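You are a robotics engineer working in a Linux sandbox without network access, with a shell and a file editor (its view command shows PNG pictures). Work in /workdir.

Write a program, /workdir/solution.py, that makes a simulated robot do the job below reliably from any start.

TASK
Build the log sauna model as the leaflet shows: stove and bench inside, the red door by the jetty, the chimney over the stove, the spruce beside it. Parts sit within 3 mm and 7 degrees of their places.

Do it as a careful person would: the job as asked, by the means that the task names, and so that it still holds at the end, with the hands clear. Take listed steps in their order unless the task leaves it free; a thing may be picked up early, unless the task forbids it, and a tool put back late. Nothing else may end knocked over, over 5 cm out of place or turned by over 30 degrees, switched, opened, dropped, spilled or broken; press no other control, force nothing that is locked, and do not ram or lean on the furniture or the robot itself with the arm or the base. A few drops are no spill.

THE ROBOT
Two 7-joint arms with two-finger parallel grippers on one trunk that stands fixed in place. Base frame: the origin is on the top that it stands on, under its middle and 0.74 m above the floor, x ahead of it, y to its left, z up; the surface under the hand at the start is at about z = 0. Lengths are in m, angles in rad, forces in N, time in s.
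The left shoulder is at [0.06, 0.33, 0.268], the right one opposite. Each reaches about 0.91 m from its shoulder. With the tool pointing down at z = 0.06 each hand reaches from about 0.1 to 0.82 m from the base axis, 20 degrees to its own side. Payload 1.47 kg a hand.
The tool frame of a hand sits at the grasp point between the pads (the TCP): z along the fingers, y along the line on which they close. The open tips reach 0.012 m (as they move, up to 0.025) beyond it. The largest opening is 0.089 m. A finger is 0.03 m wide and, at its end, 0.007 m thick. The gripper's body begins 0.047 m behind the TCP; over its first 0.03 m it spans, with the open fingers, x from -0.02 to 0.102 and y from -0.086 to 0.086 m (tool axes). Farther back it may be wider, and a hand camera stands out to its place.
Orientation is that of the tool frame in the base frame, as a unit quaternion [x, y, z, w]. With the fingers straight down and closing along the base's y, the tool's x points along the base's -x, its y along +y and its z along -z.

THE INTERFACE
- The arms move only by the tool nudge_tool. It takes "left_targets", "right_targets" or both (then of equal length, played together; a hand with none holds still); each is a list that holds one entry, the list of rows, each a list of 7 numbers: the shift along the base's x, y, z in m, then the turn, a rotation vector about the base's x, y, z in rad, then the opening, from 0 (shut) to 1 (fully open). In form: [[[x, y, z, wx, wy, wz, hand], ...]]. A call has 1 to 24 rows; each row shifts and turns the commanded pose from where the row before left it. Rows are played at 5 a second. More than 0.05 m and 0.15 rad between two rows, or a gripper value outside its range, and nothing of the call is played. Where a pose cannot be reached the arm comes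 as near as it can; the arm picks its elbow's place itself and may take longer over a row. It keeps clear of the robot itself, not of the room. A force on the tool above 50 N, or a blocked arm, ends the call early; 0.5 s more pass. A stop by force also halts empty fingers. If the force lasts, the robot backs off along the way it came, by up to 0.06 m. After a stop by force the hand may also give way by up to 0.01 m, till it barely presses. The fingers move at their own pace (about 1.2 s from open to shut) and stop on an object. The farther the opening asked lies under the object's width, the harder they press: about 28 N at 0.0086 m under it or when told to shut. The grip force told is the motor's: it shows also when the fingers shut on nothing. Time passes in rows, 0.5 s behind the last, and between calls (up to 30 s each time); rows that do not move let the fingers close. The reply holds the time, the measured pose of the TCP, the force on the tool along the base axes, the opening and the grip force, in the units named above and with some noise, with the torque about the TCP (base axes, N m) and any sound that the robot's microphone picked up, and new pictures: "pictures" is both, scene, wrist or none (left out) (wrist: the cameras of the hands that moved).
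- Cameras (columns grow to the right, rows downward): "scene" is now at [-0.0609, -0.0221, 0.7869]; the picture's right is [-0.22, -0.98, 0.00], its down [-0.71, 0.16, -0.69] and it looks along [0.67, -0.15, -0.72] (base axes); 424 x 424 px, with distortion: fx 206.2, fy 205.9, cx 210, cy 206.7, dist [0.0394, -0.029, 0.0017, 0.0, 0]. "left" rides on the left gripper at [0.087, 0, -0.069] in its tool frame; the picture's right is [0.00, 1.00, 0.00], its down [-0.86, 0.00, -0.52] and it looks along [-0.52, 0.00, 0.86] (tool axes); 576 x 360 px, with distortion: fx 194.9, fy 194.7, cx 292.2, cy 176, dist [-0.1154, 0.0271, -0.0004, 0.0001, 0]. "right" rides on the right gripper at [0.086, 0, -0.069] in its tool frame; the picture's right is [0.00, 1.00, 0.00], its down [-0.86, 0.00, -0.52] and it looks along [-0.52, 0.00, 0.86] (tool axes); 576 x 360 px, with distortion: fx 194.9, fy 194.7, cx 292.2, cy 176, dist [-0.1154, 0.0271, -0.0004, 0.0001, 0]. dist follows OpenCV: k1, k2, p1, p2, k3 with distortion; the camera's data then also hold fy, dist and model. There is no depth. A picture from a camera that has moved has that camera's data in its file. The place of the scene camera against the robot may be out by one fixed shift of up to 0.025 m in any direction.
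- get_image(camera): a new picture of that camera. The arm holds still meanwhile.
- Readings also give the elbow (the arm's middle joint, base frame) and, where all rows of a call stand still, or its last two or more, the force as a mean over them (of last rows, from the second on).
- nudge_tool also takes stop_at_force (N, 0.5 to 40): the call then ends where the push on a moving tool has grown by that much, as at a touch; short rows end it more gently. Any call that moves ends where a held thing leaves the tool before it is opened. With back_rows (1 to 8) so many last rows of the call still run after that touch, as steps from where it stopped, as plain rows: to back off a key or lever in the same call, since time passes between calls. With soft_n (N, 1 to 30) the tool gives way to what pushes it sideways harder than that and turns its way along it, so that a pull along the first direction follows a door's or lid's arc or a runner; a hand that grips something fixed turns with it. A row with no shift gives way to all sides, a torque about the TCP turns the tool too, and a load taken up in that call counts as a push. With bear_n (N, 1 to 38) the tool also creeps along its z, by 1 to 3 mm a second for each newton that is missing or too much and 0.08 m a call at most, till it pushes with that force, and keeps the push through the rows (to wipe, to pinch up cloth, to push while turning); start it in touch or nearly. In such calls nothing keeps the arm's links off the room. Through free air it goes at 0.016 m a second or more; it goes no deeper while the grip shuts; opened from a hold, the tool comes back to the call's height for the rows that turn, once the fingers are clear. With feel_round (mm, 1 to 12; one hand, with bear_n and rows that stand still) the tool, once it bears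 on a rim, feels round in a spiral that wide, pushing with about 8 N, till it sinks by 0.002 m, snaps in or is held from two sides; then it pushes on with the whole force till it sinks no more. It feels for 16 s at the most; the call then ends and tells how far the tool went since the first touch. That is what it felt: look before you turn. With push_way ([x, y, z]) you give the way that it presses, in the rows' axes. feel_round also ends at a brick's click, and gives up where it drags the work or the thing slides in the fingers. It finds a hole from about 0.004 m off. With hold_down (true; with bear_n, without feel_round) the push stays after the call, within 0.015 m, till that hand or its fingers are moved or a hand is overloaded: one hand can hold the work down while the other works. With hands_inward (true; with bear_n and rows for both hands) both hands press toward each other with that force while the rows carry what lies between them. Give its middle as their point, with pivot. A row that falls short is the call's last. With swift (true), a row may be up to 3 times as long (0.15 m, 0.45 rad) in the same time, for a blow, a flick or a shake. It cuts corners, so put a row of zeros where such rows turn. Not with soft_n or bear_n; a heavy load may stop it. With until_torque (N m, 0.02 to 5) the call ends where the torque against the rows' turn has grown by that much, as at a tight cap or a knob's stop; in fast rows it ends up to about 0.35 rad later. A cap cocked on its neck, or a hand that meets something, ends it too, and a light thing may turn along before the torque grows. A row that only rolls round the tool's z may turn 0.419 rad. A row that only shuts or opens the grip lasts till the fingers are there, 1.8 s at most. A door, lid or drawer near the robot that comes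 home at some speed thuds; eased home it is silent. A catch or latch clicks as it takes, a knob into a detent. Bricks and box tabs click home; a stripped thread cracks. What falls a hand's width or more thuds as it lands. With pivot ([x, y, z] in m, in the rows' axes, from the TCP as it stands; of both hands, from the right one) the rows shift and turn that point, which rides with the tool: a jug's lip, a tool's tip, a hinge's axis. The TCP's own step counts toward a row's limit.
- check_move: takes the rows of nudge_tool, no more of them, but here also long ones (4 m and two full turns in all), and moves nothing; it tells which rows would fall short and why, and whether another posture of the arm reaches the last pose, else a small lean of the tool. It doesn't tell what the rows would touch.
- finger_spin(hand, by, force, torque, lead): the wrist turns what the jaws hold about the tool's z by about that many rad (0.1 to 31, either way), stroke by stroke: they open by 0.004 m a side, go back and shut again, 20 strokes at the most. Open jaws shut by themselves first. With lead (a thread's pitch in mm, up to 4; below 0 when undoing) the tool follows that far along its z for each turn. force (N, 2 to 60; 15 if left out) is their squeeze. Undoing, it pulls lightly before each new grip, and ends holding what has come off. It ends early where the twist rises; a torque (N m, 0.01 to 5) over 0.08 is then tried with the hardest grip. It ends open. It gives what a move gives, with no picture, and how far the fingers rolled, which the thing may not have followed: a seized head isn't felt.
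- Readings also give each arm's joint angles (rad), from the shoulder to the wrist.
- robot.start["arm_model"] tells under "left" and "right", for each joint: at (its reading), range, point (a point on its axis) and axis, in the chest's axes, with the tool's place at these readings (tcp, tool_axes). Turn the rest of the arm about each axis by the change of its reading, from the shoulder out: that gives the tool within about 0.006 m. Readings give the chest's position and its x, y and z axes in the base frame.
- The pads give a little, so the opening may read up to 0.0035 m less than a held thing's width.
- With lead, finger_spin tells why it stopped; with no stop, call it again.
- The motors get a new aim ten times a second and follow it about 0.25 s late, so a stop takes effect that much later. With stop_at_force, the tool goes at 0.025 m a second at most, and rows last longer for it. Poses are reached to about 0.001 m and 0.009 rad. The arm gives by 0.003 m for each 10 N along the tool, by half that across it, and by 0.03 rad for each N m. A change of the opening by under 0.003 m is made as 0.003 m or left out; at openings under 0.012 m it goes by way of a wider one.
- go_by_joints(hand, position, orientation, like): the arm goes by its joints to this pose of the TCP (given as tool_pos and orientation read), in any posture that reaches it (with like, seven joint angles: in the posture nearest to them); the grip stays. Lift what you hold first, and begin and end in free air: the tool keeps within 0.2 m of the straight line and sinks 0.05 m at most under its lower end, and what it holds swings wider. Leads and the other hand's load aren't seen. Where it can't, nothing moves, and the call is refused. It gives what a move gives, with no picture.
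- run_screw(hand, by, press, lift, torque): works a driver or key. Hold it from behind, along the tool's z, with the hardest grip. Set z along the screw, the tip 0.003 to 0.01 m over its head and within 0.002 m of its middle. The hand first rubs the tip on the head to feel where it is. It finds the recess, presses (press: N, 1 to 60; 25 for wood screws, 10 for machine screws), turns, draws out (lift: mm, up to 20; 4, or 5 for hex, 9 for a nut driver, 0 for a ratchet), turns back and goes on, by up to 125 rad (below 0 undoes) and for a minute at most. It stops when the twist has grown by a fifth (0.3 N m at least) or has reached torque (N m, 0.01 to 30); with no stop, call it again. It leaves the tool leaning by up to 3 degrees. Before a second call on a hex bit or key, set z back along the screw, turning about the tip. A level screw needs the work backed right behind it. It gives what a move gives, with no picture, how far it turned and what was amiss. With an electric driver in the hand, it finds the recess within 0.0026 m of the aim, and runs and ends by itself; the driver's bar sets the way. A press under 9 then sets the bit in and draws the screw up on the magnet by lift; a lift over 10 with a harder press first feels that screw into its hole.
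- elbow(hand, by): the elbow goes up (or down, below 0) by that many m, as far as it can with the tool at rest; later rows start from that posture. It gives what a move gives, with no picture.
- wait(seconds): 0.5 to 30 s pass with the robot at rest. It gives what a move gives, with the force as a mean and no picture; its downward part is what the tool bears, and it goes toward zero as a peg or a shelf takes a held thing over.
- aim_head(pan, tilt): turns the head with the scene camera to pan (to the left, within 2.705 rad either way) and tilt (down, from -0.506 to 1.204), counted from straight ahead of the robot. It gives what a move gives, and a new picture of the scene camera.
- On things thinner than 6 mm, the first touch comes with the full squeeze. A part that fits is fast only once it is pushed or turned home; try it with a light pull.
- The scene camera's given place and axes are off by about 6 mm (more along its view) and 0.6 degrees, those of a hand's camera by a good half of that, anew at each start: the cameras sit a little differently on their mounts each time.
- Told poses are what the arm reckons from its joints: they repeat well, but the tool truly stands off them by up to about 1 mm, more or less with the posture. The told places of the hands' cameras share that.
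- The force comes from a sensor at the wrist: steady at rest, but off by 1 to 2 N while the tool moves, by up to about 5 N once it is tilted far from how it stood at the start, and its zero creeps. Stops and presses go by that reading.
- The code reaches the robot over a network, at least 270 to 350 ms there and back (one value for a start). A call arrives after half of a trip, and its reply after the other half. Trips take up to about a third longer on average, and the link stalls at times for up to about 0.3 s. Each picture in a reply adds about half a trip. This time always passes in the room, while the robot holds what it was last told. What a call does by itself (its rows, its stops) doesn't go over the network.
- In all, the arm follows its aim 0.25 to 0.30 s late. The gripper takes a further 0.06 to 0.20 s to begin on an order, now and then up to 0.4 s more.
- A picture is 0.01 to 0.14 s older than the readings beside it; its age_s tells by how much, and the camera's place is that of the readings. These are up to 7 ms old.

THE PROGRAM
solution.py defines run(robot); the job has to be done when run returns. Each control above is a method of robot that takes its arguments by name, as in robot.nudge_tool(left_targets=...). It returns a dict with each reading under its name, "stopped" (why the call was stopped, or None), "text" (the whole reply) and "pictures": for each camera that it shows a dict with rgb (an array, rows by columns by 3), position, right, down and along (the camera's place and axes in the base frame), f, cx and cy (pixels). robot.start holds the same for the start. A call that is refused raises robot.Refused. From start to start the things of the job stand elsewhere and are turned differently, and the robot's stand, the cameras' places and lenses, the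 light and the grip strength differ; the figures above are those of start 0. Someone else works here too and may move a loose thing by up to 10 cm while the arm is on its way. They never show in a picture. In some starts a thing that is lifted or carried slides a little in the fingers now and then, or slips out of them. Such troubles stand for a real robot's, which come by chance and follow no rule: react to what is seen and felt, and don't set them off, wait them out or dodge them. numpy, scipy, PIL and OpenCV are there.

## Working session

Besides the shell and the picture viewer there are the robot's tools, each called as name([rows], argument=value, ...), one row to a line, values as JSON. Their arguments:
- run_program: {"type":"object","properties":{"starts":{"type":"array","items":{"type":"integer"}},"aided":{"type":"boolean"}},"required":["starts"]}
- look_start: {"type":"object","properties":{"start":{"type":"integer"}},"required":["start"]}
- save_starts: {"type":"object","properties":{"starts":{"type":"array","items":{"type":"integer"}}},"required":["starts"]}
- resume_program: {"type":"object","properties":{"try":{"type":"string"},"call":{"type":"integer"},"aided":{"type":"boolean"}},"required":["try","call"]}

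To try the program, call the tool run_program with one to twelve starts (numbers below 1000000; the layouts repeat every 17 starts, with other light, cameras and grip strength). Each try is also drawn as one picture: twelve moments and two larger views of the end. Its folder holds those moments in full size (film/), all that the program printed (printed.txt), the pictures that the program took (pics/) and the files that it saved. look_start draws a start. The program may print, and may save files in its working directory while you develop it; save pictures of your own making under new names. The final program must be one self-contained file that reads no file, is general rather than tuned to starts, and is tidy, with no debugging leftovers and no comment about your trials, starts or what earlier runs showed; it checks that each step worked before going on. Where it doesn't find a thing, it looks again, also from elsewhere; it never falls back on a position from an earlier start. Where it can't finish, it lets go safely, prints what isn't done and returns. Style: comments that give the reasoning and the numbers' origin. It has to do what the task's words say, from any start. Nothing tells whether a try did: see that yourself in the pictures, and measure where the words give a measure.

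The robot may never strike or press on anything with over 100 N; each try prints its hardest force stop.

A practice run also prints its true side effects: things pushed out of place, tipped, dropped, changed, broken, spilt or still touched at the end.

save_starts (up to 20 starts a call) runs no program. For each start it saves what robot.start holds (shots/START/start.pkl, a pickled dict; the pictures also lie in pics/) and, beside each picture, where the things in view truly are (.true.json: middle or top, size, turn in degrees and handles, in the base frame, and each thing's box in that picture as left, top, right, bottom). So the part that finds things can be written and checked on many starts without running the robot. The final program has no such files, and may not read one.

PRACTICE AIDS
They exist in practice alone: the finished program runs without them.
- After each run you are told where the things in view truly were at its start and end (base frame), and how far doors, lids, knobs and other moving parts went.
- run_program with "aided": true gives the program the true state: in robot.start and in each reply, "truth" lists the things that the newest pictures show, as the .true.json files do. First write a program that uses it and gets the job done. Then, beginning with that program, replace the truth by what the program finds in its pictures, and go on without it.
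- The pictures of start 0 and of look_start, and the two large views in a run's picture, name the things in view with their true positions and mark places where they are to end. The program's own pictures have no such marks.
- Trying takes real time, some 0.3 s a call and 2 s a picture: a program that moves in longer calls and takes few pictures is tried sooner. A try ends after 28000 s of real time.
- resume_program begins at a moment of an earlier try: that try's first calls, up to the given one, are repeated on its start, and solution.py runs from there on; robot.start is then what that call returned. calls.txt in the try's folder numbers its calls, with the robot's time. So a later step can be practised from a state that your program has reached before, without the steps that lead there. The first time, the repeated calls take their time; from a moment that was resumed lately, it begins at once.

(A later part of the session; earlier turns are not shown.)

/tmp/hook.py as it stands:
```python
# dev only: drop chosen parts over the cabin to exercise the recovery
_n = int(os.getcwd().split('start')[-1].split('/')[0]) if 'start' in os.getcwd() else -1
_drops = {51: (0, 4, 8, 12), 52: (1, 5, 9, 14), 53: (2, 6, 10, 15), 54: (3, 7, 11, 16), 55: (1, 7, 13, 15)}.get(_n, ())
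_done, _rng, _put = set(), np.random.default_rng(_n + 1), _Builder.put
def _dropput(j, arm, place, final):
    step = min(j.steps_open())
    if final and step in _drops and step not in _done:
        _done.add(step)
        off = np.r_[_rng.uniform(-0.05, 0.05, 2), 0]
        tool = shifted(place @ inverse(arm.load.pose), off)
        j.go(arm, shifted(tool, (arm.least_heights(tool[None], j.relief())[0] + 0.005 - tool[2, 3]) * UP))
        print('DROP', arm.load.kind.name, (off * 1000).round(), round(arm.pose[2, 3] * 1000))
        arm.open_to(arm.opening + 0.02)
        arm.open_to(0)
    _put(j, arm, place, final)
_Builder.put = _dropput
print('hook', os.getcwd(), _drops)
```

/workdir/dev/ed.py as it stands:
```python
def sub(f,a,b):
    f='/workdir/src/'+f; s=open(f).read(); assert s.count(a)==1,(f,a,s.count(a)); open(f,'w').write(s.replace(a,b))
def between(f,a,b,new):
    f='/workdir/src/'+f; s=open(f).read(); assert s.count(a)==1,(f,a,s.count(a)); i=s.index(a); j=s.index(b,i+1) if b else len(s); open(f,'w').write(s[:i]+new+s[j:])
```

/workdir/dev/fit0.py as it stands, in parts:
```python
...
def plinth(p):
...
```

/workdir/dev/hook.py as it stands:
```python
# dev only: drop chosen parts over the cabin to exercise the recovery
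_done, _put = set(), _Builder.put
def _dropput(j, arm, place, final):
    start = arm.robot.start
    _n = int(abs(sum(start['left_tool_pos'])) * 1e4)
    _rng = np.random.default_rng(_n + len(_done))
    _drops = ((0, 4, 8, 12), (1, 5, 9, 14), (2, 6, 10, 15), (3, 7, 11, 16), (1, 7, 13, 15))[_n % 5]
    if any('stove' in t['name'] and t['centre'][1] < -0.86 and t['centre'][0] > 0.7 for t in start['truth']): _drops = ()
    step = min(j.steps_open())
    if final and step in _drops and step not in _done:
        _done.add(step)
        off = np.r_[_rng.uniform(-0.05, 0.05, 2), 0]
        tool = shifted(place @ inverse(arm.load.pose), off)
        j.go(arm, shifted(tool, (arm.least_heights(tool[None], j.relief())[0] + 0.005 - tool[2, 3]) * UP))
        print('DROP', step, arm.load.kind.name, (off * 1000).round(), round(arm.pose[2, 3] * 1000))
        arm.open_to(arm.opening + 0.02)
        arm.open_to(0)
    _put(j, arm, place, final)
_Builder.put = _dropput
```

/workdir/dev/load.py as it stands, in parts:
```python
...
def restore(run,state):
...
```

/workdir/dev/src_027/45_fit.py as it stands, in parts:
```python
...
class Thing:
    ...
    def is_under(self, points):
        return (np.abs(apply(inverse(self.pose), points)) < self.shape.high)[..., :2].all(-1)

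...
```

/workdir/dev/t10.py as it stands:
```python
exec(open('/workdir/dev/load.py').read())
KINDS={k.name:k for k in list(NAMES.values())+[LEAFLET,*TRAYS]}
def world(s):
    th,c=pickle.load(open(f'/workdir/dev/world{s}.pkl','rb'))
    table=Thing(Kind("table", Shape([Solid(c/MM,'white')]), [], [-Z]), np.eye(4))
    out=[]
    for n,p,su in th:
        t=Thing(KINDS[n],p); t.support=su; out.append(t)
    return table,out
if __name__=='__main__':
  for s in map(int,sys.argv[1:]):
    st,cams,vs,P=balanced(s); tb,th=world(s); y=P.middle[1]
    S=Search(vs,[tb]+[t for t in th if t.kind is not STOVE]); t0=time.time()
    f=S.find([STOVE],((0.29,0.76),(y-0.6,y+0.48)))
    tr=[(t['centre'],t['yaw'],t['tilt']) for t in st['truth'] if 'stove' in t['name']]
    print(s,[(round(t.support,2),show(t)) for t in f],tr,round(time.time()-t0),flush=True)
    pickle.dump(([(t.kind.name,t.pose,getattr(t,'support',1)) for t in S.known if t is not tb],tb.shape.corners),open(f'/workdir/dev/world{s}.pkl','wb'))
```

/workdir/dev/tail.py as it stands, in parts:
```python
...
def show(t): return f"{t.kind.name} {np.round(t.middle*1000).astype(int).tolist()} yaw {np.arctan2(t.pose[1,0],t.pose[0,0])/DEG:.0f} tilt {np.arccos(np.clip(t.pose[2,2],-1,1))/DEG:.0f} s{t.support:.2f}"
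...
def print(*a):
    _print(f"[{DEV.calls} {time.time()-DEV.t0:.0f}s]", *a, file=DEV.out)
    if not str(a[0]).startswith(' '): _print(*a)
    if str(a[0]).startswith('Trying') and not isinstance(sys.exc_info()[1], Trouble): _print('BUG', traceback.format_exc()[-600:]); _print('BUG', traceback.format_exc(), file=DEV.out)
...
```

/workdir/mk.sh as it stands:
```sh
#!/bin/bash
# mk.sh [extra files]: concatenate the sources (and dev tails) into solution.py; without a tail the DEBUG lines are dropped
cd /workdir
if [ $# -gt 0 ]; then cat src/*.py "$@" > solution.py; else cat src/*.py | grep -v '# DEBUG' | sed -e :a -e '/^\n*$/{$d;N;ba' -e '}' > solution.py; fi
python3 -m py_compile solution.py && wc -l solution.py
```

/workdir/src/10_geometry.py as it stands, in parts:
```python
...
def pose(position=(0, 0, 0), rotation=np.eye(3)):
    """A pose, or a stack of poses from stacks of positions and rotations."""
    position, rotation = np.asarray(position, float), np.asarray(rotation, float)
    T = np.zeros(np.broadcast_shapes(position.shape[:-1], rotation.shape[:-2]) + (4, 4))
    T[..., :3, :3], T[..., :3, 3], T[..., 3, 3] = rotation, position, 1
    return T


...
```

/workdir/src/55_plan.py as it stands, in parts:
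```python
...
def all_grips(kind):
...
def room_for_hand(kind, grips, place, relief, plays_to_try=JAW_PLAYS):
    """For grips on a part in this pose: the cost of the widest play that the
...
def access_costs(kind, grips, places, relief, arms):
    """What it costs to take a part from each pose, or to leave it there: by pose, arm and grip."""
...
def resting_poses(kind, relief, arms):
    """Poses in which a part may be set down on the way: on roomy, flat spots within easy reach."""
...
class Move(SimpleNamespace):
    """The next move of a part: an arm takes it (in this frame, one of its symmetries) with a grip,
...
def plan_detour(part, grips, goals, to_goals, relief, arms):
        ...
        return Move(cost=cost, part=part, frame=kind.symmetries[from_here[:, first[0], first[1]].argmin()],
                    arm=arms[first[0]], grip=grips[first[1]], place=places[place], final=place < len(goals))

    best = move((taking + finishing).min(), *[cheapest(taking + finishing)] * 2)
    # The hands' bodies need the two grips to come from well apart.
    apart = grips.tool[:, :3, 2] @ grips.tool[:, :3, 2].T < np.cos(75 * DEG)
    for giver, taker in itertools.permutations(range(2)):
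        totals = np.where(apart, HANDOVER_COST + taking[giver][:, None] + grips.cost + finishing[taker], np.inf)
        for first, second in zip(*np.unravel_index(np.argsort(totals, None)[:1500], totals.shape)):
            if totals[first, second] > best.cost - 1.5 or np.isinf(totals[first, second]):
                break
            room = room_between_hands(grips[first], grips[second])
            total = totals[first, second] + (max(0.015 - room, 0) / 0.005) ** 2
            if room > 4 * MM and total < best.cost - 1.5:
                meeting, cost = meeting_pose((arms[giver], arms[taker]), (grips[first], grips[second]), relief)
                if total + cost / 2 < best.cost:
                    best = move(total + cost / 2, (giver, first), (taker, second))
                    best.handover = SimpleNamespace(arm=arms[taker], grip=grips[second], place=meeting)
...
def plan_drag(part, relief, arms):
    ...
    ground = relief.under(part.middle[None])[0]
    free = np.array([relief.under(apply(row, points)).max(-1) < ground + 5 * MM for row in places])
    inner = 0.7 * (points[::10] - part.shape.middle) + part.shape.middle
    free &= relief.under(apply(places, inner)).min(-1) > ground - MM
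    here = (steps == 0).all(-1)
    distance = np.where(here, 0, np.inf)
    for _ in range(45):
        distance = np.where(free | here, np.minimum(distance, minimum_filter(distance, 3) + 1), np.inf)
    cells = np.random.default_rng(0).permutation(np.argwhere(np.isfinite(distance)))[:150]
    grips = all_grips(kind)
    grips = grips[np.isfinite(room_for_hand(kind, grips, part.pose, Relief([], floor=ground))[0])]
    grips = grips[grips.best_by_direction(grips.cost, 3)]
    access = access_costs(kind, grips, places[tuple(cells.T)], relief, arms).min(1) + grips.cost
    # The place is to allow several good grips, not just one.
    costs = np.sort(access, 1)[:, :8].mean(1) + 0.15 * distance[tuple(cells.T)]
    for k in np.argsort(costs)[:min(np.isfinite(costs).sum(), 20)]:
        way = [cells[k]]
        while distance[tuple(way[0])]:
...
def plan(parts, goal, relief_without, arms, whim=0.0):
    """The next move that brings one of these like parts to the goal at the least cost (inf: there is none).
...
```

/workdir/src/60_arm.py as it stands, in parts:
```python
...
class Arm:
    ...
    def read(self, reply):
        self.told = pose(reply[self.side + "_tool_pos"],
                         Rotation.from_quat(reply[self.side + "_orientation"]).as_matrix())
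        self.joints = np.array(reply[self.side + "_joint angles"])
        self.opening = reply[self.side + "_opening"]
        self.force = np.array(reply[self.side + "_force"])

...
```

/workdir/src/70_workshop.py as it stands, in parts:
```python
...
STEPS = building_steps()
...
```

```bash
cd /workdir && mv dev/hook.py dev/hook_drop.py
grep -n "DROP" runs/028_start64/log.txt; awk '/DROP 6/{f=1} f' runs/028_start64/log.txt | grep -v "      \. \|      way" | cut -c1-150 | head -90
```

```text
422:[263 887s] DROP 6 door log [ 4. 37.  0.] 125
[263 887s] DROP 6 door log [ 4. 37.  0.] 125
[265 890s] Trying again, since the door log has slipped out of the fingers.
[265 890s]  == step 6 door log 1
[265 890s]    unload right door log True False
[265 890s]    find_near door log [ 544. -117.  124.]
[273 924s]    note find_near door log [529, -140, 54] yaw 93 tilt 94 s0.48
[273 924s]    examine door log [529, -140, 54] yaw 93 tilt 94 s0.48
[279 945s]    confirm True door log [529, -140, 55] yaw 93 tilt 94 s0.48 [-0.  -0.1  0.2  3.7  0.5  2.2] 0.58
[279 973s]    note examine door log [529, -140, 55] yaw 93 tilt 94 s0.48
[283 998s]    plinth 0.97 [-0.4  0.2 -0.   0.   0.  -1.8]
[283 998s]    inspect long log 0.7 [-0.  -0.1 -0.2 -4.5  3.3 -1.1]
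[283 998s]    inspect short log 0.9 [ 0.   0.  -0.3 -3.3  0.4  1.8]
[283 998s]    inspect short log 0.84 [-0.2  0.4 -0.4 14.2 -2.5  6.8]
[283 998s]  == step 6 door log 1
[283 1006s]    drag right door log [529, -140, 55] yaw 93 tilt 94 s0.48 0 to door log [529, -140, 55] yaw 93 tilt 94 s0.00
[285 1013s]    confirm True door log [529, -141, 54] yaw 93 tilt 94 s0.47 [-0.1 -0.6 -0.2  3.3  3.4 -2.4] 0.52
[291 1025s]    examine door log [530, -140, 57] yaw 93 tilt 94 s0.47
[299 1040s]    confirm True door log [529, -140, 55] yaw 93 tilt 94 s0.49 [-1.   0.2 -2.3 -2.8 -0.1 11. ] 0.59
[299 1062s]    note examine door log [529, -140, 55] yaw 93 tilt 94 s0.49
[299 1062s]  == step 6 door log 1
[299 1070s]    drag right door log [529, -140, 55] yaw 93 tilt 94 s0.49 0 to door log [529, -140, 55] yaw 93 tilt 94 s0.00
[301 1090s]    confirm True door log [529, -140, 54] yaw 93 tilt 94 s0.47 [-0.1 -0.2 -0.3  2.6  3.3 -1.5] 0.51
[307 1102s]    examine door log [529, -141, 57] yaw 93 tilt 94 s0.47
[315 1117s]    confirm True door log [528, -140, 55] yaw 93 tilt 94 s0.48 [-0.8  0.8 -2.1  4.   1.1  6.5] 0.58
[315 1143s]    note examine door log [528, -140, 55] yaw 93 tilt 94 s0.48
[315 1143s]  == step 6 door log 1
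[315 1151s]    drag right door log [528, -140, 55] yaw 93 tilt 94 s0.48 0 to door log [528, -140, 55] yaw 93 tilt 94 s0.00
[317 1171s]    confirm True door log [529, -140, 55] yaw 93 tilt 94 s0.66 [ 0.2 -0.2  0.1 -0.6  1.2  1.7] 0.65
[323 1182s]    examine door log [529, -140, 57] yaw 93 tilt 94 s0.66
[331 1197s]    confirm True door log [528, -141, 54] yaw 94 tilt 94 s0.52 [-1.4 -1.1 -2.8  5.1  0.2 10.7] 0.59
[331 1221s]    note examine door log [528, -141, 55] yaw 94 tilt 91 s0.52
[331 1221s]  == step 6 door log 1
[331 1230s]    drag right door log [528, -141, 55] yaw 94 tilt 91 s0.52 0 to door log [528, -141, 55] yaw 94 tilt 91 s0.00
[333 1250s]    confirm True door log [528, -142, 55] yaw 94 tilt 90 s0.69 [-0.1 -0.2  0.3  1.5  0.8  5.2] 0.65
[339 1262s]    examine door log [528, -141, 57] yaw 94 tilt 91 s0.69
[348 1280s]    confirm True door log [528, -141, 54] yaw 94 tilt 91 s0.53 [-0.7 -0.1 -2.9  1.7 -3.8 -6.2] 0.58
[348 1314s]    note examine door log [528, -141, 54] yaw 94 tilt 90 s0.55
[348 1314s]  == step 6 door log 1
[348 1324s]    drag right door log [528, -141, 54] yaw 94 tilt 90 s0.55 0 to door log [528, -141, 54] yaw 94 tilt 90 s0.00
[350 1344s]    confirm True door log [527, -141, 55] yaw 94 tilt 90 s0.69 [-0.1 -0.1  0.3  0.8  0.6  4.7] 0.65
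[356 1356s]    examine door log [527, -141, 57] yaw 94 tilt 90 s0.69
[364 1371s]    confirm True door log [527, -141, 54] yaw 94 tilt 90 s0.55 [-0.3  0.3 -2.6  4.9 -4.2  1.3] 0.6
[364 1381s]    note examine door log [527, -141, 54] yaw 94 tilt 94 s0.58
[364 1381s]  == step 6 door log 1
[364 1390s]    drag right door log [527, -141, 54] yaw 94 tilt 94 s0.58 0 to door log [527, -141, 54] yaw 94 tilt 94 s0.00
[366 1405s]    confirm True door log [527, -141, 54] yaw 94 tilt 94 s0.54 [ 0.  -0.3 -0.   3.5  3.  -0.7] 0.51
[372 1418s]    examine door log [527, -141, 57] yaw 94 tilt 94 s0.54
[380 1434s]    confirm True door log [526, -141, 55] yaw 95 tilt 94 s0.52 [-1.4 -0.1 -2.5 -1.1 -0.7  9.4] 0.59
[380 1456s]    note examine door log [526, -141, 55] yaw 95 tilt 91 s0.53
[380 1456s]  == step 6 door log 1
[380 1466s]    drag right door log [526, -141, 55] yaw 95 tilt 91 s0.53 0 to door log [526, -141, 55] yaw 95 tilt 91 s0.00
[382 1485s]    confirm True door log [525, -141, 55] yaw 95 tilt 91 s0.51 [-0.1 -0.   0.2  3.3  0.3 -0.7] 0.52
[388 1498s]    examine door log [525, -141, 57] yaw 94 tilt 91 s0.51
[396 1513s]    confirm True door log [526, -141, 55] yaw 95 tilt 91 s0.56 [ 0.1  0.5 -2.4  2.3 -4.   3.5] 0.6
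[396 1522s]    note examine door log [526, -141, 55] yaw 94 tilt 94 s0.56
[396 1522s]  == step 6 door log 1
[396 1531s]    drag right door log [526, -141, 55] yaw 94 tilt 94 s0.56 0 to door log [526, -141, 55] yaw 94 tilt 94 s0.00
[398 1544s]    confirm True door log [525, -141, 55] yaw 95 tilt 94 s0.63 [-0.2  0.   0.2  2.1  1.7  5.9] 0.63
[404 1554s]    examine door log [526, -141, 57] yaw 95 tilt 94 s0.63
[412 1567s]    confirm True door log [525, -141, 55] yaw 95 tilt 94 s0.56 [-1.  -0.2 -2.2  1.8  0.7 -0.1] 0.57
[412 1575s]    note examine door log [525, -141, 55] yaw 95 tilt 94 s0.57
[412 1575s]  == step 6 door log 1
[412 1583s]    drag right door log [525, -141, 55] yaw 95 tilt 94 s0.57 0 to door log [525, -141, 55] yaw 95 tilt 94 s0.00
[414 1596s]    confirm True door log [525, -141, 55] yaw 95 tilt 94 s0.67 [-0.3  0.  -0.   1.7  2.2  5.3] 0.67
[420 1607s]    examine door log [526, -141, 57] yaw 95 tilt 94 s0.67
[428 1623s]    confirm True door log [525, -141, 54] yaw 95 tilt 94 s0.51 [-0.2 -0.1 -2.5  6.2  1.9 -6.2] 0.58
[428 1649s]    note examine door log [525, -141, 55] yaw 95 tilt 91 s0.53
[428 1649s]  == step 6 door log 1
[428 1658s]    drag right door log [525, -141, 55] yaw 95 tilt 91 s0.53 0 to door log [525, -141, 55] yaw 95 tilt 91 s0.00
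[430 1678s]    confirm True door log [525, -141, 55] yaw 95 tilt 91 s0.64 [-0.1 -0.1  0.2  1.5  1.2  4. ] 0.65
[436 1691s]    examine door log [526, -141, 57] yaw 95 tilt 91 s0.64
[444 1706s]    confirm True door log [525, -141, 54] yaw 95 tilt 91 s0.57 [-0.9 -0.6 -2.6  5.9 -2.4  0.5] 0.59
[444 1717s]    note examine door log [525, -141, 54] yaw 95 tilt 91 s0.57
[444 1717s]  == step 6 door log 1
[444 1727s]    drag right door log [525, -141, 54] yaw 95 tilt 91 s0.57 0 to door log [525, -141, 54] yaw 95 tilt 91 s0.00
[446 1743s]    confirm True door log [525, -141, 55] yaw 95 tilt 91 s0.69 [ 0.2 -0.1  0.3 -2.   0.9  0.4] 0.65
[452 1757s]    examine door log [526, -141, 57] yaw 95 tilt 91 s0.69
[461 1773s]    confirm True door log [526, -141, 55] yaw 95 tilt 91 s0.52 [ 0.1  0.2 -2.7  1.7 -3.8 -0.8] 0.59
[461 1797s]    note examine door log [526, -141, 54] yaw 95 tilt 94 s0.52
[461 1797s]  == step 6 door log 1
[461 1805s]    drag right door log [526, -141, 54] yaw 95 tilt 94 s0.52 0 to door log [526, -141, 54] yaw 95 tilt 94 s0.00
[463 1826s]    confirm True door log [526, -141, 54] yaw 95 tilt 94 s0.58 [-0.1 -0.  -0.1  1.9  2.3 -0.2] 0.5
[469 1839s]    examine door log [527, -140, 57] yaw 96 tilt 94 s0.58
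[477 1856s]    confirm True door log [526, -141, 55] yaw 96 tilt 94 s0.56 [-0.3 -0.2 -2.2 -4.6  0.3 -0.3] 0.58
[477 1868s]    note examine door log [526, -141, 55] yaw 96 tilt 92 s0.56
[477 1868s]  == step 6 door log 1
[477 1878s]    drag right door log [526, -141, 55] yaw 96 tilt 92 s0.56 0 to door log [526, -141, 55] yaw 96 tilt 92 s0.00
[479 1895s]    confirm True door log [527, -141, 55] yaw 96 tilt 92 s0.71 [ 0.2 -0.2  0.1 -0.9  0.5  0.6] 0.65
[485 1907s]    examine door log [527, -141, 57] yaw 95 tilt 92 s0.71
[493 1922s]    confirm True door log [526, -141, 55] yaw 95 tilt 92 s0.52 [-1.6 -0.2 -2.3  1.6 -2.6 -0.4] 0.6
```

```bash
cd /workdir && export OMP_NUM_THREADS=1 && cat > dev/t9.py <<'EOF'
__name__='x'; exec(open('/workdir/dev/t10.py').read())
j=restore('028_start64',283)
part=[p for p in j.loose if j.plinth.is_under(p.middle)][0]; kind=part.kind
print(show(part), part.pose.round(3), [(a.side,a.calibrated,a.parked) for a in j.arms])
relief=j.relief(part); g=all_grips(kind)
c=room_for_hand(kind,g,part.pose,relief)[0]; print('room',np.isfinite(c).sum())
ok=np.isfinite(c)
a=access_costs(kind,g,part.pose@kind.symmetries,relief,j.arms); print('access',np.isfinite(a).sum((0,2)),a.min((0,2)))
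sl=np.degrees(np.arccos(-(part.pose@g.tool[ok])[:,2,2])); print(np.unique(sl.round()), np.unique((g.width[ok]*1000).round()), np.unique((g.tool[ok][:,0,3]*1000).round(-1)))
goal=j.plinth.pose@STEPS[6][1]; goals=goal@kind.symmetries
tg=access_costs(kind,g,goals,relief,j.arms); print('to goals',np.isfinite(tg).sum((0,2)))
t0=time.time(); m=plan([part],goal,j.relief,j.arms); print(m.cost,time.time()-t0)
print(len(resting_poses(kind,relief,j.arms)))
EOF
python dev/t9.py; grep -h "handover True" runs/02[0-8]*/log.txt | cut -c1-170
```

```text
door log [529, -140, 55] yaw 93 tilt 94 [[-0.047  0.067 -0.997  0.529]
 [ 0.994  0.097 -0.04  -0.14 ]
 [ 0.094 -0.993 -0.071  0.055]
 [ 0.     0.     0.     1.   ]] [('right', np.True_, False), ('left', np.True_, True)]
room 587
access [2322 1611] [0.029 1.529]
[ 7. 10. 21. 25. 36. 40. 51. 55. 65. 70.] [20.] [-90. -80. -70. -60. -50. -40. -30. -20. -10.  -0.  10.  20.  30.  40.  50.  60.  70.  80.  90. 100.]
to goals [2545 1380]
inf 6.985625982284546
30
[363 1162s]    take right short log [706, -581, 6] yaw 15 tilt 90 s0.71 cost 29.1 final False handover True slant [0, 0] grip [-10. -22.  -0.] w 20
[502 1750s]    take left short log [521, -299, 16] yaw 94 tilt 90 s0.59 cost 24.5 final True handover True slant [15, 15] grip [ 37. -23.  -0.] w 20
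[330 1061s]    take right short log [711, -378, 7] yaw 88 tilt 90 s0.70 cost 22.4 final True handover True slant [0, 0] grip [-30. -22.  -0.] w 20
[482 1507s]    take left chimney [351, 10, 9] yaw -172 tilt 89 s0.47 cost 21.4 final True handover True slant [14, 15] grip [-25.  -0.  11.] w 18
[422 1496s]    take right short log [690, -690, 7] yaw 91 tilt 90 s0.69 cost 27.1 final True handover True slant [15, 60] grip [ 6. 24. -0.] w 20
[447 1575s]    take right short log [690, -690, 7] yaw 91 tilt 90 s0.72 cost 27.0 final True handover True slant [15, 60] grip [-4. 24. -0.] w 20
[469 1645s]    take right short log [690, -690, 7] yaw 91 tilt 90 s0.62 cost 27.3 final True handover True slant [15, 60] grip [  7. -26.  -0.] w 20
[491 1713s]    take right short log [690, -690, 7] yaw 91 tilt 90 s0.67 cost 27.2 final True handover True slant [15, 60] grip [ 6. 24. -0.] w 20
[513 1772s]    take right short log [690, -690, 6] yaw 91 tilt 90 s0.59 cost 27.9 final True handover True slant [15, 60] grip [ -7. -26.  -0.] w 20
[614 2100s]    take right short log [713, -672, 7] yaw 90 tilt 90 s0.74 cost 26.8 final True handover True slant [15, 60] grip [ 6. 24. -0.] w 20
[724 2327s]    take right gable [359, -599, 12] yaw 76 tilt 94 s0.45 cost 29.8 final False handover True slant [8, 15] grip [10. 21. 21.] w 43
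[147 563s]    take right stove [559, -961, 10] yaw 72 tilt 90 s0.70 cost 36.0 final False handover True slant [45, 45] grip [-0. 26. -1.] w 22
[125 500s]    take right bench [731, -801, 11] yaw 173 tilt 135 s0.83 cost 33.9 final False handover True slant [30, 30] grip [-6. -0. -8.] w 44
[439 1188s]    take left door log [547, -318, 25] yaw 85 tilt 90 s0.68 cost 22.6 final True handover True slant [22, 0] grip [-47.  23.  -0.] w 20
[475 1326s]    take right door log [410, -13, 7] yaw -0 tilt 90 s0.79 cost 28.7 final True handover True slant [0, 60] grip [ -0. -21.  -0.] w 20
[331 942s]    take right short log [578, -674, 15] yaw 90 tilt 90 s0.64 cost 31.6 final False handover True slant [0, 0] grip [-30. -22.  -0.] w 20
[483 1361s]    take right chimney [340, 110, 9] yaw 170 tilt 89 s0.63 cost 21.4 final True handover True slant [14, 0] grip [-0. 25.  6.] w 18
[126 492s]    take right bench [730, -801, 11] yaw 173 tilt 135 s0.80 cost 33.8 final False handover True slant [30, 30] grip [-6. -0. -8.] w 44
[396 1170s]    take right short log [535, -678, 15] yaw 93 tilt 90 s0.70 cost 28.6 final False handover True slant [0, 0] grip [-30. -22.  -0.] w 20
[439 1292s]    take left short log [454, 67, 6] yaw 63 tilt 90 s0.75 cost 22.9 final True handover True slant [0, 0] grip [-40. -22.  -0.] w 20
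[340 1384s]    take left door log [495, -166, 38] yaw 97 tilt 65 s0.51 cost 23.4 final True handover True slant [28, 0] grip [ 48. -23.  -0.] w 20
[396 1588s]    take left door log [507, -161, 36] yaw 87 tilt 64 s0.31 cost 23.5 final True handover True slant [30, 0] grip [17. 26. -0.] w 20
[402 1611s]    take right door log [508, -162, 35] yaw 87 tilt 116 s0.41 cost 23.8 final True handover True slant [26, 0] grip [10. 26. -0.] w 20
[157 686s]    take left bench [385, -146, 11] yaw -178 tilt 135 s0.80 cost 21.2 final True handover True slant [15, 15] grip [-18.  -0.   6.] w 44
[292 1028s]    take right short log [604, -111, 27] yaw 95 tilt 90 s0.73 cost 22.8 final True handover True slant [0, 30] grip [-30. -22.  -0.] w 20
[123 578s]    take right stove [603, -955, 11] yaw 113 tilt 90 s0.61 cost 37.7 final False handover True slant [30, 30] grip [-0. 24. -2.] w 22
[291 1135s]    take right door log [600, -535, 31] yaw 78 tilt 84 s0.71 cost 29.6 final False handover True slant [14, 0] grip [-6. 23. -0.] w 20
[729 2181s]    take left chimney [287, -389, 10] yaw -85 tilt 89 s0.60 cost 25.1 final True handover True slant [16, 0] grip [ -0. -24.   9.] w 18
[412 1283s]    take right gable [358, -688, 9] yaw 85 tilt 97 s0.71 cost 33.2 final False handover True slant [8, 15] grip [-10.  24.  21.] w 43
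[133 627s]    take left stove [660, -130, 32] yaw -76 tilt 90 s0.52 cost 23.2 final True handover True slant [15, 30] grip [ -0. -21.   7.] w 22
[278 990s]    take right short log [569, -221, 40] yaw 162 tilt 107 s0.76 cost 23.8 final True handover True slant [17, 15] grip [ -6. -23.  -0.] w 20
[469 1403s]    take right short log [711, -380, 6] yaw 87 tilt 90 s0.70 cost 21.8 final True handover True slant [0, 0] grip [-30. -22.  -0.] w 20
[658 1780s]    take left chimney [342, 60, 9] yaw 180 tilt 88 s0.56 cost 24.4 final True handover True slant [17, 0] grip [-0. 24.  9.] w 18
[406 1152s]    take right short log [661, -658, 15] yaw 104 tilt 90 s0.66 cost 31.7 final False handover True slant [15, 0] grip [-14. -25.  -0.] w 20
[524 1400s]    take left door log [562, -450, 71] yaw 92 tilt 87 s0.58 cost 27.7 final True handover True slant [61, 0] grip [78.  0. -0.] w 20
[576 1637s]    take left door log [563, -450, 71] yaw 92 tilt 92 s0.57 cost 28.2 final True handover True slant [61, 0] grip [78.  0. -0.] w 20
[144 650s]    take right door log [508, -163, 35] yaw 87 tilt 65 s0.48 cost 23.2 final True handover True slant [25, 0] grip [30. 26. -0.] w 20
[560 1511s]    take left chimney [376, -74, 9] yaw -121 tilt 88 s0.65 cost 28.6 final True handover True slant [47, 15] grip [ -0. -31.   4.] w 18
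```

```bash
cd /workdir && export OMP_NUM_THREADS=1 && cat > dev/t9.py <<'EOF'
__name__='x'; exec(open('/workdir/dev/t10.py').read())
j=restore('028_start64',283)
part=[p for p in j.loose if j.plinth.is_under(p.middle)][0]; kind=part.kind
goal=j.plinth.pose@STEPS[6][1]
_r,_m=room_between_hands,meeting_pose; R=[];M=[]
def room_between_hands(a,b):
    r=_r(a,b); R.append((r,a.tool[0,3],b.tool[0,3],a.tool[:3,2]@b.tool[:3,2],a.width,b.width)); return r
def meeting_pose(*a):
    r=_m(*a); M.append(r[1]); return r
t0=time.time(); m=plan([part],goal,j.relief,j.arms); print(m.cost,time.time()-t0)
R=np.array(R); print(len(R),(R[:,0]>0.004).sum(),R[:,0].max(),M[:20]); print(R[::150]*1000)
print(R[np.argsort(-R[:,0])[:10]]*1000)
EOF
python dev/t9.py
```

```text
inf 8.112075805664062
3000 0 -0.0015340478304182257 []
[[ -3.312   0.      0.      0.     19.6    16.   ]
 [ -5.378  10.      2.916  -0.     19.6    16.   ]
 [ -3.493   6.274  -2.755 -66.987  19.6    16.   ]
 [ -3.466   0.      0.      0.     19.6    16.   ]
 [ -5.998  15.568   2.789  66.987  19.6    16.   ]
 [ -4.121   5.238  -2.755 -66.987  19.6    16.   ]
 [ -3.43    0.     -8.53   -0.     19.6    16.   ]
 [ -3.41   -0.      8.438  -0.     19.6    16.   ]
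 [ -5.027   0.      4.657   0.     19.6    16.   ]
 [ -6.364  15.568   4.438 129.41   19.6    16.   ]
 [ -3.389   0.      0.      0.     19.6    16.   ]
 [ -3.482   6.129   4.601  66.987  19.6    16.   ]
 [ -3.25   -0.      0.      0.     19.6    16.   ]
 [ -3.362  -5.254   0.      0.     19.6    16.   ]
 [ -3.404  -5.128   2.916 -66.987  19.6    16.   ]
 [ -3.43   -6.163  -8.53  129.41   19.6    16.   ]
 [ -3.476  10.     -4.311  -0.     19.6    16.   ]
 [ -3.34    0.      8.657   0.     19.6    16.   ]
 [ -3.296  12.497  -2.755 129.41   19.6    16.   ]
 [ -3.466   0.      0.      0.     19.6    16.   ]]
[[ -1.534 -30.      0.      0.     19.6    16.   ]
 [ -1.534  30.      0.     -0.     19.6    16.   ]
 [ -1.829  30.      0.      0.     19.6    16.   ]
 [ -1.829 -30.      0.      0.     19.6    16.   ]
 [ -2.     30.      0.      0.     19.6    16.   ]
 [ -2.    -30.      0.     -0.     19.6    16.   ]
 [ -2.    -30.      0.     -0.     19.6    16.   ]
 [ -2.     30.      0.      0.     19.6    16.   ]
 [ -2.     30.      0.      0.     19.6    16.   ]
 [ -2.     30.      0.      0.     19.6    16.   ]]
```

```bash
cd /workdir && export OMP_NUM_THREADS=1 && cat > /tmp/e.py <<'EOF'
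exec(open('/workdir/dev/ed.py').read())
sub('55_plan.py','''        for first, second in zip(*np.unravel_index(np.argsort(totals, None)[:1500], totals.shape)):
''','''        # The cheapest pairs may all crowd round the part's middle, so a sample of the dearer ones follows them.
        ranks = np.r_[:1500, np.geomspace(1500, max(np.isfinite(totals).sum(), 1500), 1500).astype(int)]
        pairs = np.argsort(totals, None)[np.unique(ranks.clip(max=totals.size - 1))]
        for first, second in zip(*np.unravel_index(pairs, totals.shape)):
''')
sub('55_plan.py','''np.argwhere(np.isfinite(distance)))[:150]
''','''np.argwhere(np.isfinite(distance) & ~here))[:150]
    if not len(cells):
        return Move(cost=np.inf)
''')
EOF
python /tmp/e.py && ./mk.sh dev/tail.py && python dev/t9.py | head -2;  awk '/DROP 10/{f=1} f' runs/028_start65/log.txt | grep -v "      \. \|      way" | cut -c1-170 | head -60
```

```text
2632 solution.py
21.308161214661588 11.291398286819458
4453 20 0.013797575535160582 [np.float64(2.9958402649508455), np.float64(3.167350581211132), np.float64(2.678907292117173), np.float64(2.9734496989033516), np.float64(2.9851502160120584), np.float64(2.618714347534607)]
[510 1354s] DROP 10 door log [ 1. 39.  0.] 125
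[512 1359s] Trying again, since the door log has slipped out of the fingers.
[512 1359s]  == step 10 door log 2
[512 1359s]    unload right door log True False
[512 1359s]    find_near door log [ 586. -438.  125.]
[520 1382s]    note find_near door log [562, -450, 71] yaw 92 tilt 87 s0.58
[524 1396s]    plinth 0.96 [-0.   0.5 -0.   0.  -0.  -1.3]
[524 1396s]    inspect long log 0.74 [-0.9  0.4 -0.6  8.6  7.  -7.9]
[524 1396s]    inspect short log 0.82 [ 0.   0.  -0.3 16.8 -0.1  1.1]
[524 1396s]    inspect short log 0.81 [ 0.4 -0.3 -0.2  3.4  1.7 -3.1]
[524 1396s]  == step 10 door log 2
[524 1400s]    take left door log [562, -450, 71] yaw 92 tilt 87 s0.58 cost 27.7 final True handover True slant [61, 0] grip [78.  0. -0.] w 20
[530 1412s]    confirm True long log [563, -453, 71] yaw 93 tilt 93 s0.68 [ 0.7 -3.2  0.4  0.1 -0.5  5.7] -0.57
[530 1412s] Trying again, since seen closely, the door log needs another plan.
[530 1412s]  == step 10 door log 3
[530 1412s] Trying again, since no door log is to be seen.
[530 1412s]  == step 10 door log 4
[530 1412s] Trying again, since no door log is to be seen.
[530 1412s]  == step 10 door log 5
[539 1444s]    sweep; missing 0 []
[557 1572s]      table [420, -307, 0] yaw 0 tilt 0 s0.00 0
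[557 1572s]      leaflet [206, -718, 130] yaw -10 tilt 0 s0.42 0
[557 1572s]      narrow tray [537, -211, 4] yaw 0 tilt 0 s0.55 0
[557 1572s]      wide tray [534, -765, 4] yaw -0 tilt 0 s0.50 0
[557 1572s]      plinth [560, -457, 15] yaw 92 tilt 0 s0.00 0
[557 1572s]      stove [542, -445, 30] yaw -178 tilt 0 s0.85 0
[557 1572s]      bench [545, -512, 29] yaw 92 tilt 0 s0.86 0
[557 1572s]      door log [585, -478, 31] yaw -88 tilt 0 s0.93 0.59
[557 1572s]      long log [501, -482, 31] yaw -88 tilt 0 s0.95 -0.74
[557 1572s]      short log [546, -541, 41] yaw -178 tilt 0 s0.94 0
[557 1572s]      short log [542, -417, 41] yaw 3 tilt 1 s0.93 0
[557 1572s]      door log [586, -477, 51] yaw 92 tilt 0 s0.91 0.53
[557 1572s]      long log [502, -482, 52] yaw 92 tilt 0 s0.92 -0.75
[557 1572s]      short log [546, -542, 61] yaw -178 tilt 0 s0.97 0
[557 1572s]      short log [542, -418, 61] yaw -178 tilt 0 s0.94 0
[557 1572s]      roof [492, -874, 38] yaw 92 tilt 0 s0.38 0
[557 1572s]      long log [451, -214, 18] yaw 90 tilt 0 s0.70 -0.6
[557 1572s]      gable [470, -675, 30] yaw -90 tilt 0 s0.74 0
[557 1572s]      gable [422, -703, 30] yaw -101 tilt 0 s0.66 0
[557 1572s]      door log [563, -450, 71] yaw 92 tilt 92 s0.57 0.57
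[557 1572s]      spruce [406, -174, 41] yaw -2 tilt 0 s0.42 0
[557 1572s]      chimney [406, -259, 30] yaw -1 tilt 0 s0.68 0
[557 1572s]    examine roof [492, -874, 38] yaw 92 tilt 0 s0.38
[567 1603s]    confirm True roof [491, -874, 38] yaw 92 tilt 0 s0.41 [-0.4  0.1  0.1  2.7  4.  -0.2] 0
[567 1608s]    note examine roof [491, -874, 38] yaw 92 tilt 0 s0.41
[567 1608s]    examine spruce [406, -174, 41] yaw -2 tilt 0 s0.42
[576 1628s]    confirm True spruce [405, -174, 42] yaw -1 tilt 0 s0.33 [-0.5 -0.   1.2  1.6 -0.7 23.1] 0
[576 1633s]    note examine spruce [406, -174, 41] yaw 88 tilt 0 s0.35
[576 1637s]    take left door log [563, -450, 71] yaw 92 tilt 92 s0.57 cost 28.2 final True handover True slant [61, 0] grip [78.  0. -0.] w 20
[583 1651s]    confirm True door log [563, -452, 71] yaw 92 tilt 88 s0.58 [-0.1 -2.5  0.2 -0.8  0.3  1.7] 0.63
[590 1663s]    load 0.93 [0.6 0.2 0.1 2.7 2.4 0.9] 19.6
[595 1676s]    load 0.81 [-2.  -0.1  1.1 -8.1 -3.9  1.3] 19.6
[600 1689s]    offered 0.75 [  1.4   0.7   0.4  -5.7 -28.5  32.9]
[610 1715s]    load 0.91 [-0.7 -0.1  0.2 -1.9 -3.3  1.5] 16.3
[610 1715s]    plinth 0.98 [-0.5 -0.2 -0.  -0.  -0.  -1.3]
[614 1724s]    short 0.4 [ 0.4  0.2  0.4  5.1 -4.6  2.3] [0.8 1.2 4. ]
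[618 1731s]    let go 0.92 [ 0.9  0.1 -0.2 -1.9  3.7 -3.2]
[618 1731s]  == step 11 long log 0
[618 1732s]    take right long log [451, -214, 18] yaw 90 tilt 0 s0.70 cost 1.4 final True handover False slant [0, 0] grip [ 0. -0. 19.] w 14
[621 1740s]    confirm True long log [450, -214, 19] yaw 90 tilt 0 s0.79 [-0.2 -0.2  0.7 -1.4 -0.2  0.4] -0.67
```

```bash
cd /workdir && awk '/== step 14/{f=1} f' runs/028_start60/log.txt | grep -v "      \. \|      way" | cut -c1-170 | head -60; echo; awk '/DROP 15/{f=1} f' runs/028_start68/log.txt | grep -v "      \. \|      way" | cut -c1-170 | head -50
```

```text
[634 1724s]  == step 14 roof 0
[634 1725s]    take right roof [457, -571, 38] yaw 66 tilt 0 s0.57 cost 4.6 final True handover False slant [0, 0] grip [ 0. -0. 72.] w 12
[639 1733s]    confirm True roof [457, -572, 38] yaw 66 tilt 0 s0.45 [-0.4 -0.7 -0.6  1.6  0.3 -0. ] 0
[646 1745s]    load 0.84 [ 0.6 -0.2 -0.6 -0.6  0.2  1.1] 11.9
[650 1754s]    load 0.85 [-0.1  0.  -0.1 -0.3 -0.8 -0.3] 11.9
[650 1754s]    plinth 0.94 [-1.4 -0.9 -0.  -0.   0.  -1.8]
[654 1763s]    short 0.1 [ 0.6 -0.3  0.1  0.4 -0.4 -2. ] [-0.5  0.3  2.2]
[658 1770s]    let go 0.84 [-0.4  0.2 -0.4 -0.9 -1.1 -1. ]
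[658 1770s]  == step 15 chimney 0
[658 1780s]    take left chimney [342, 60, 9] yaw 180 tilt 88 s0.56 cost 24.4 final True handover True slant [17, 0] grip [-0. 24.  9.] w 18
[664 1796s]    confirm True chimney [342, 60, 9] yaw -85 tilt 88 s0.63 [ 0.1  0.2  0.1  0.2  0.3 10.8] 0
[671 1807s]    load 0.98 [ 0.9  0.1 -1.8 -2.4 83.9  2.6] 18.0
[675 1815s]    load 0.98 [-0.   0.  -0.  -0.9 -1.1  1. ] 18.0
[680 1827s]    offered 0.51 [ 1.6  0.6  0.7 -1.3  1.3  1.3]
[690 1851s]    load 0.52 [  7.6  -0.2  -3.   -5.2 262.6   1.2] 20.0
[690 1851s]    plinth 0.96 [-0.1  0.2 -0.  -0.   0.   0.1]
[694 1861s]    short 12.3 [ 0.2  0.2 12.3  3.2  1.6 -0.9] [-0.4  0.1  0.1]
[695 1865s]    pushed 12.2 [ 0.3  0.3 12.2  4.7  0.2  7.3] [-0.4 -0.1 -0.1]
[697 1870s]    load 0.69 [ -11.6   -0.     0.3   -3.2 -269.7    3.3] 20.0
[697 1871s]    plinth 0.94 [ 0.5 -0.   0.  -0.   0.  -1.9]
[701 1882s]    short 12.8 [-0.   0.2 12.8  4.  -6.1  3.4] [-0.5 -0.6 -0.3]
[702 1888s]    pushed 12.5 [ 1.5  0.1 12.5  1.7  3.7  3.4] [-0.4 -0.2 -0.2]
[704 1893s]    load 0.67 [-0.2  0.1  0.1 -0.5  2.9  4. ] 20.0
[704 1894s]    plinth 0.98 [-0.5 -0.2 -0.  -0.   0.   2.3]
[708 1902s]    short 13.4 [-0.8 -0.  13.4 -1.5 -5.8  4. ] [-0.2 -0.1 -0.2]
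[710 1906s]    load 0.64 [-0.5  0.2  0.2 -0.3 -5.5  3.8] 20.0
[710 1907s]    plinth 0.97 [ 0.2  0.2 -0.  -0.   0.   0.6]
[714 1916s]    short 12.7 [ 0.4 -0.2 12.7  3.2 -6.9  0.6] [ 0.2  0.5 -0.1]
[715 1921s]    pushed 12.7 [ 0.2 -0.  12.7  1.3  0.9 -1.8] [ 0.2 -0.1  0.5]
[717 1926s]    load 0.68 [-0.5  0.1  0.3 -3.3 -4.4  3.4] 20.0
[717 1926s]    plinth 0.95 [ 0.  -0.1 -0.  -0.   0.  -0.5]
[721 1936s]    short 12.4 [ 0.2  0.9 12.4  0.6 -3.2 -5. ] [-0.3  0.2  0.2]
[722 1941s]    pushed 12.4 [ 0.3  0.8 12.4  0.6 -3.2 -5. ] [-0.7  0.1  0.8]
[723 1944s] Trying again, since the chimney does not go down into its place.
[723 1944s]  == step 15 chimney 1
[723 1944s]    unload right chimney False False
[725 1949s]    load 0.68 [-0.3  0.3  0.2 -6.5 -2.2  4.3] 20.0
[725 1949s]    plinth 0.97 [ 0.   0.1 -0.  -0.   0.   0.7]
[729 1958s]    short 10.2 [-0.1  0.5 10.2  2.8  0.3 -0.2] [-0.3  0.1 -0.5]
[730 1964s]    pushed 0.5 [ 0.1 -0.2  0.5  4.8  0.8 -0.2] [-1.5 -0.1  2.1]
[734 1970s]    let go 0.9 [ 0.7 -1.3  0.   4.1  3.   8.4]
[734 1970s]  == step 16 spruce 0
[734 1973s]    take right spruce [397, 144, 42] yaw 19 tilt 0 s0.45 cost 5.2 final True handover False slant [0, 0] grip [-0. 15. 55.] w 24
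[736 1978s]    confirm True spruce [395, 143, 42] yaw 21 tilt 0 s0.43 [-1.3 -1.   0.6 -0.9 -0.8 33.9] 0
[743 1989s]    foot 0.95 0.32 0.98 -1.2
[743 1989s]    load 0.61 [ -0.5  -0.1  -0.7  -3.6 -24.   24.3] 21.5
[747 2002s]    foot 0.77 0.25 0.98 -0.4
[747 2002s]    load 0.58 [ 0.1 -0.  -0.4  4.4 -8.2  6.8] 21.5
[747 2003s]    plinth 0.9 [-0.4 -0.  -0.  -0.   0.  -3.3]
[751 2016s]    short 1.2 [ 0.7 -0.3  1.2  0.6  1.9 -1. ] [-0.8  0.1 -0.2]
[755 2023s]    let go 0.54 [ 0.8  0.5  0.1 -3.2 -4.2 -0.8]
[760 2032s]    plinth 0.98 [ 0.3  0.1 -0.   0.   0.   2.8]
[760 2032s]    inspect roof 0.88 [ 0.8 -0.6  0.1 -3.8 -1.3 -7.1]
[760 2032s]    inspect chimney 0.93 [ 0.8  0.3  0.2 -3.4 -8.  -3.7]
[760 2032s]    inspect spruce 0.82 [-0.9  0.3 -0.1 -3.8  4.   3. ]
[762 2035s] The sauna is built.
[762 2035s] end: built 17 2035s cpu 302s rss 574

[528 1426s] DROP 15 chimney [-29.  46.   0.] 214
[530 1429s] Trying again, since the chimney has slipped out of the fingers.
[530 1429s]  == step 15 chimney 1
[530 1429s]    unload right chimney True False
[530 1429s]    find_near chimney [439. -98. 215.]
[541 1452s]    note find_near chimney [376, -73, 12] yaw -122 tilt 88 s0.54
[541 1452s]    examine chimney [376, -73, 12] yaw -122 tilt 88 s0.54
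[552 1481s]    confirm True chimney [376, -74, 9] yaw -122 tilt 88 s0.65 [ 0.6 -0.3 -2.4  0.2  0.4  8.7] 0
[552 1483s]    note examine chimney [376, -74, 9] yaw -121 tilt 88 s0.65
[560 1499s]    plinth 0.98 [ 2.  -0.2 -0.   0.   0.  -0.2]
[560 1499s]    inspect roof 0.9 [-0.1  0.1 -0.  -1.3 -3.6  2.6]
[560 1499s]  == step 15 chimney 1
[560 1511s]    take left chimney [376, -74, 9] yaw -121 tilt 88 s0.65 cost 28.6 final True handover True slant [47, 15] grip [ -0. -31.   4.] w 18
[563 1525s]    confirm True chimney [376, -74, 9] yaw 150 tilt 88 s0.62 [-0.7 -0.   0.3  0.  -0.   1.4] 0
[570 1535s]    load 0.98 [ 0.6 -0.2 -0.2  2.9  3.  -4.4] 18.0
[573 1541s]    load 1.0 [ 1.6 -0.1 -1.7  0.9 -0.7 -1.5] 18.0
[578 1550s]    offered 0.97 [-0.5 -1.3 -1.8  0.  -0.4  0.3]
[591 1575s]    load 0.95 [-0.4  0.1  0.1  0.9  0.9  1.2] 20.1
[591 1576s]    plinth 1.0 [-1.9  0.  -0.  -0.   0.  -1. ]
[595 1583s]    short 2.1 [ 0.2  0.3  2.1 -5.8  1.1  0.7] [-0.3  1.   1.1]
[599 1588s]    let go 1.0 [ 0.1  0.6 -2.1  5.7  0.8 -2.2]
[599 1588s]  == step 16 spruce 0
[599 1599s]    take right spruce [370, 256, 12] yaw 5 tilt 102 s0.57 cost 18.7 final False handover False slant [3, 4] grip [-15. -15.  28.] w 29
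[602 1608s]    confirm True spruce [369, 256, 12] yaw 6 tilt 102 s0.61 [-0.8  0.2 -0.4 -1.7 -0.7  8.7] 0
[609 1618s]    foot 1.0 0.26 0.99 -1.0
[609 1618s]    load 0.81 [-0.3  0.3 -0.3 22.5  9.4  1.3] 28.8
[613 1626s]    foot 0.99 0.2 0.99 0.1
[613 1626s]    load 0.79 [ 0.   0.  -0.  -2.3  0.3  1.4] 28.8
[617 1634s]    short -0.2 [-0.1 -0.2 -0.2 -4.9  2.2  1.9] [-0.6  0.   0.6]
[621 1639s]    let go 0.75 [  0.4   0.4  -0.   -8.6 -13.8  10.2]
[621 1639s]  == step 16 spruce 0
[621 1641s]    take right spruce [516, 80, 20] yaw 34 tilt 102 s0.75 cost 9.1 final True handover False slant [57, 45] grip [-15. -15.  40.] w 27
[625 1648s]    confirm True spruce [516, 79, 21] yaw 34 tilt 102 s0.60 [ 0.4 -0.3  1.2 -0.4 -0.6  2.6] 0
[632 1657s]    foot 0.96 0.87 0.6 0.7
[632 1657s]    load 0.93 [ 0.5  0.2 -0.1 -0.4 14.8  1.1] 27.9
[637 1670s]    foot 0.89 0.76 0.64 3.7
[637 1670s]    load 0.93 [ 0.  -0.  -0.1  0.5  9.8 -0.3] 27.9
[637 1670s]    plinth 0.87 [-0.   0.1 -0.  -0.   0.   0.3]
[641 1680s]    short -0.2 [ 0.2 -0.6 -0.2 -0.8 -2.9  0.4] [-1.4  1.4  3.5]
[645 1686s]    let go 0.81 [-0.2  0.4 -0.1 11.1  7.1 -2.6]
[651 1696s]    plinth 0.97 [-0.2  0.1 -0.  -0.  -0.  -0.5]
[651 1696s]    inspect roof 0.62 [-1.5 -1.  -0.  -3.8  2.1 32. ]
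[651 1696s]    inspect chimney 0.25 [-1.1 -0.3 -0.3 -3.5 -7.2 -4.3]
[651 1696s]    examine chimney [468, -145, 139] yaw -4 tilt 0 s1.00
[657 1711s]    confirm True chimney [467, -147, 140] yaw -2 tilt 1 s0.61 [-0.9 -1.5  0.9 25.7 -6.1 34.9] 0
[657 1718s]    note examine chimney [467, -147, 140] yaw -2 tilt 1 s0.61
[657 1718s]    inspect spruce 0.85 [ 0.5  0.2 -0.4 -0.9 -3.9 -0.3]
[657 1718s]  == step 15 chimney 1
[657 1719s]    take right chimney [467, -147, 140] yaw -2 tilt 1 s0.61 cost 3.5 final True handover False slant [1, 0] grip [-0.  0. 59.] w 20
[659 1727s]    confirm True chimney [467, -147, 140] yaw -2 tilt 1 s0.65 [-0.3 -0.2 -0.1 -2.9  4.3 -6.4] 0
```

```bash
cd /workdir && export OMP_NUM_THREADS=1 && grep -n "^def " dev/load.py && sed -n '/^def crop/,/^def [a-z]*(/p;/^def overlay/,/^def [a-z]*(/p;/^def tile/,/^def [a-z]*(/p;/^def looks/,/^def [a-z]*(/p' dev/load.py | head -70
```

```text
4:def tile(ims,out,W=1900):
17:def data(s,run='010'):
24:def overlay(v,things,sc=2,roi=None,gain=1.2,only=None):
35:def tw(T): return twist_between(np.eye(4),T)*1000
37:def calibrated(s):
52:def true_things(st):
59:def balanced(s):
65:def show(t): return f"{t.kind.name} {np.round(t.middle*1000).astype(int).tolist()} yaw {np.arctan2(t.pose[1,0],t.pose[0,0])/DEG:.0f} tilt {np.arccos(np.clip(t.pose[2,2],-1,1))/DEG:.0f}"
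67:def restore(run,state):
80:def looks(run,lo,hi=None):
87:def crop(v,c,r=40,sc=4,things=(),gain=1.4):
def tile(ims,out,W=1900):
    rows=[];cur=[];x=0
    for im in ims:
        im=im[:,:W]
        if x+im.shape[1]>W: rows.append(cur);cur=[];x=0
        cur.append(im);x+=im.shape[1]
    rows.append(cur); o=[]; W=max(sum(i.shape[1] for i in r) for r in rows)
    for r in rows:
        h=max(i.shape[0] for i in r); a=np.zeros((h,W,3),'u1'); x=0
        for i in r: a[:i.shape[0],x:x+i.shape[1]]=i; x+=i.shape[1]
        o.append(a)
    cv2.imwrite(out,np.vstack(o))
STARTS=(17,18,19,20,22,23,24,26,28,29,32,33)
def data(s,run='010'):
def overlay(v,things,sc=2,roi=None,gain=1.2,only=None):
    if roi=='auto':
        uv=np.vstack([v.camera.project(apply(t.seen_from(v),t.shape.corners)) for t in (only or things)]); lo=np.clip(uv.min(0)-8,0,[560,340]).astype(int); hi=np.clip(uv.max(0)+8,lo+10,[575,359]).astype(int)
    elif roi is None: lo,hi=np.array([0,0]),np.array([576,360])
    else: lo,hi=np.array(roi[:2]),np.array(roi[2:])
    im=np.clip(v.rgb[...,::-1]*gain,0,255); im[~v.open_pixels,2]+=40
    im=cv2.resize(np.clip(im[lo[1]:hi[1],lo[0]:hi[0]],0,255).astype('u1'),None,fx=sc,fy=sc,interpolation=cv2.INTER_CUBIC)
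    for t in things:
        i=visible_edges(v,t,things)
        for u in (v.camera.project(apply(t.seen_from(v),t.shape.edges.point[i]))-lo+.5)*sc-.5: cv2.circle(im,tuple(np.round(u*16).astype(int)),int(6+2*min(sc,4)),(255,255,0),-1,cv2.LINE_AA,4)
    return im
def tw(T): return twist_between(np.eye(4),T)*1000
def looks(run,lo,hi=None):
    """(job state at the last look, views)"""
    L=[pickle.load(open(f,'rb')) for f in sorted(glob.glob(f'/workdir/runs/{run}/look*.pkl')) if lo<=int(f[-8:-4])<=(hi or lo)]
    j=restore(run,L[-1]['state']); V=[]
    for l in L:
        v=View(getattr(j,l['side']).camera,l['pic'],l['opening']); v.call,v.truth,v.by=l['call'],l['truth'],l['by']; V.append(v)
    return j,V
def crop(v,c,r=40,sc=4,things=(),gain=1.4):
def crop(v,c,r=40,sc=4,things=(),gain=1.4):
    u=v.project(np.array(c,float)).astype(int); lo=np.clip(u-r,0,[576-2*r,360-2*r])
    return overlay(v,list(things),sc,(*lo,*(lo+2*r)),gain)
```

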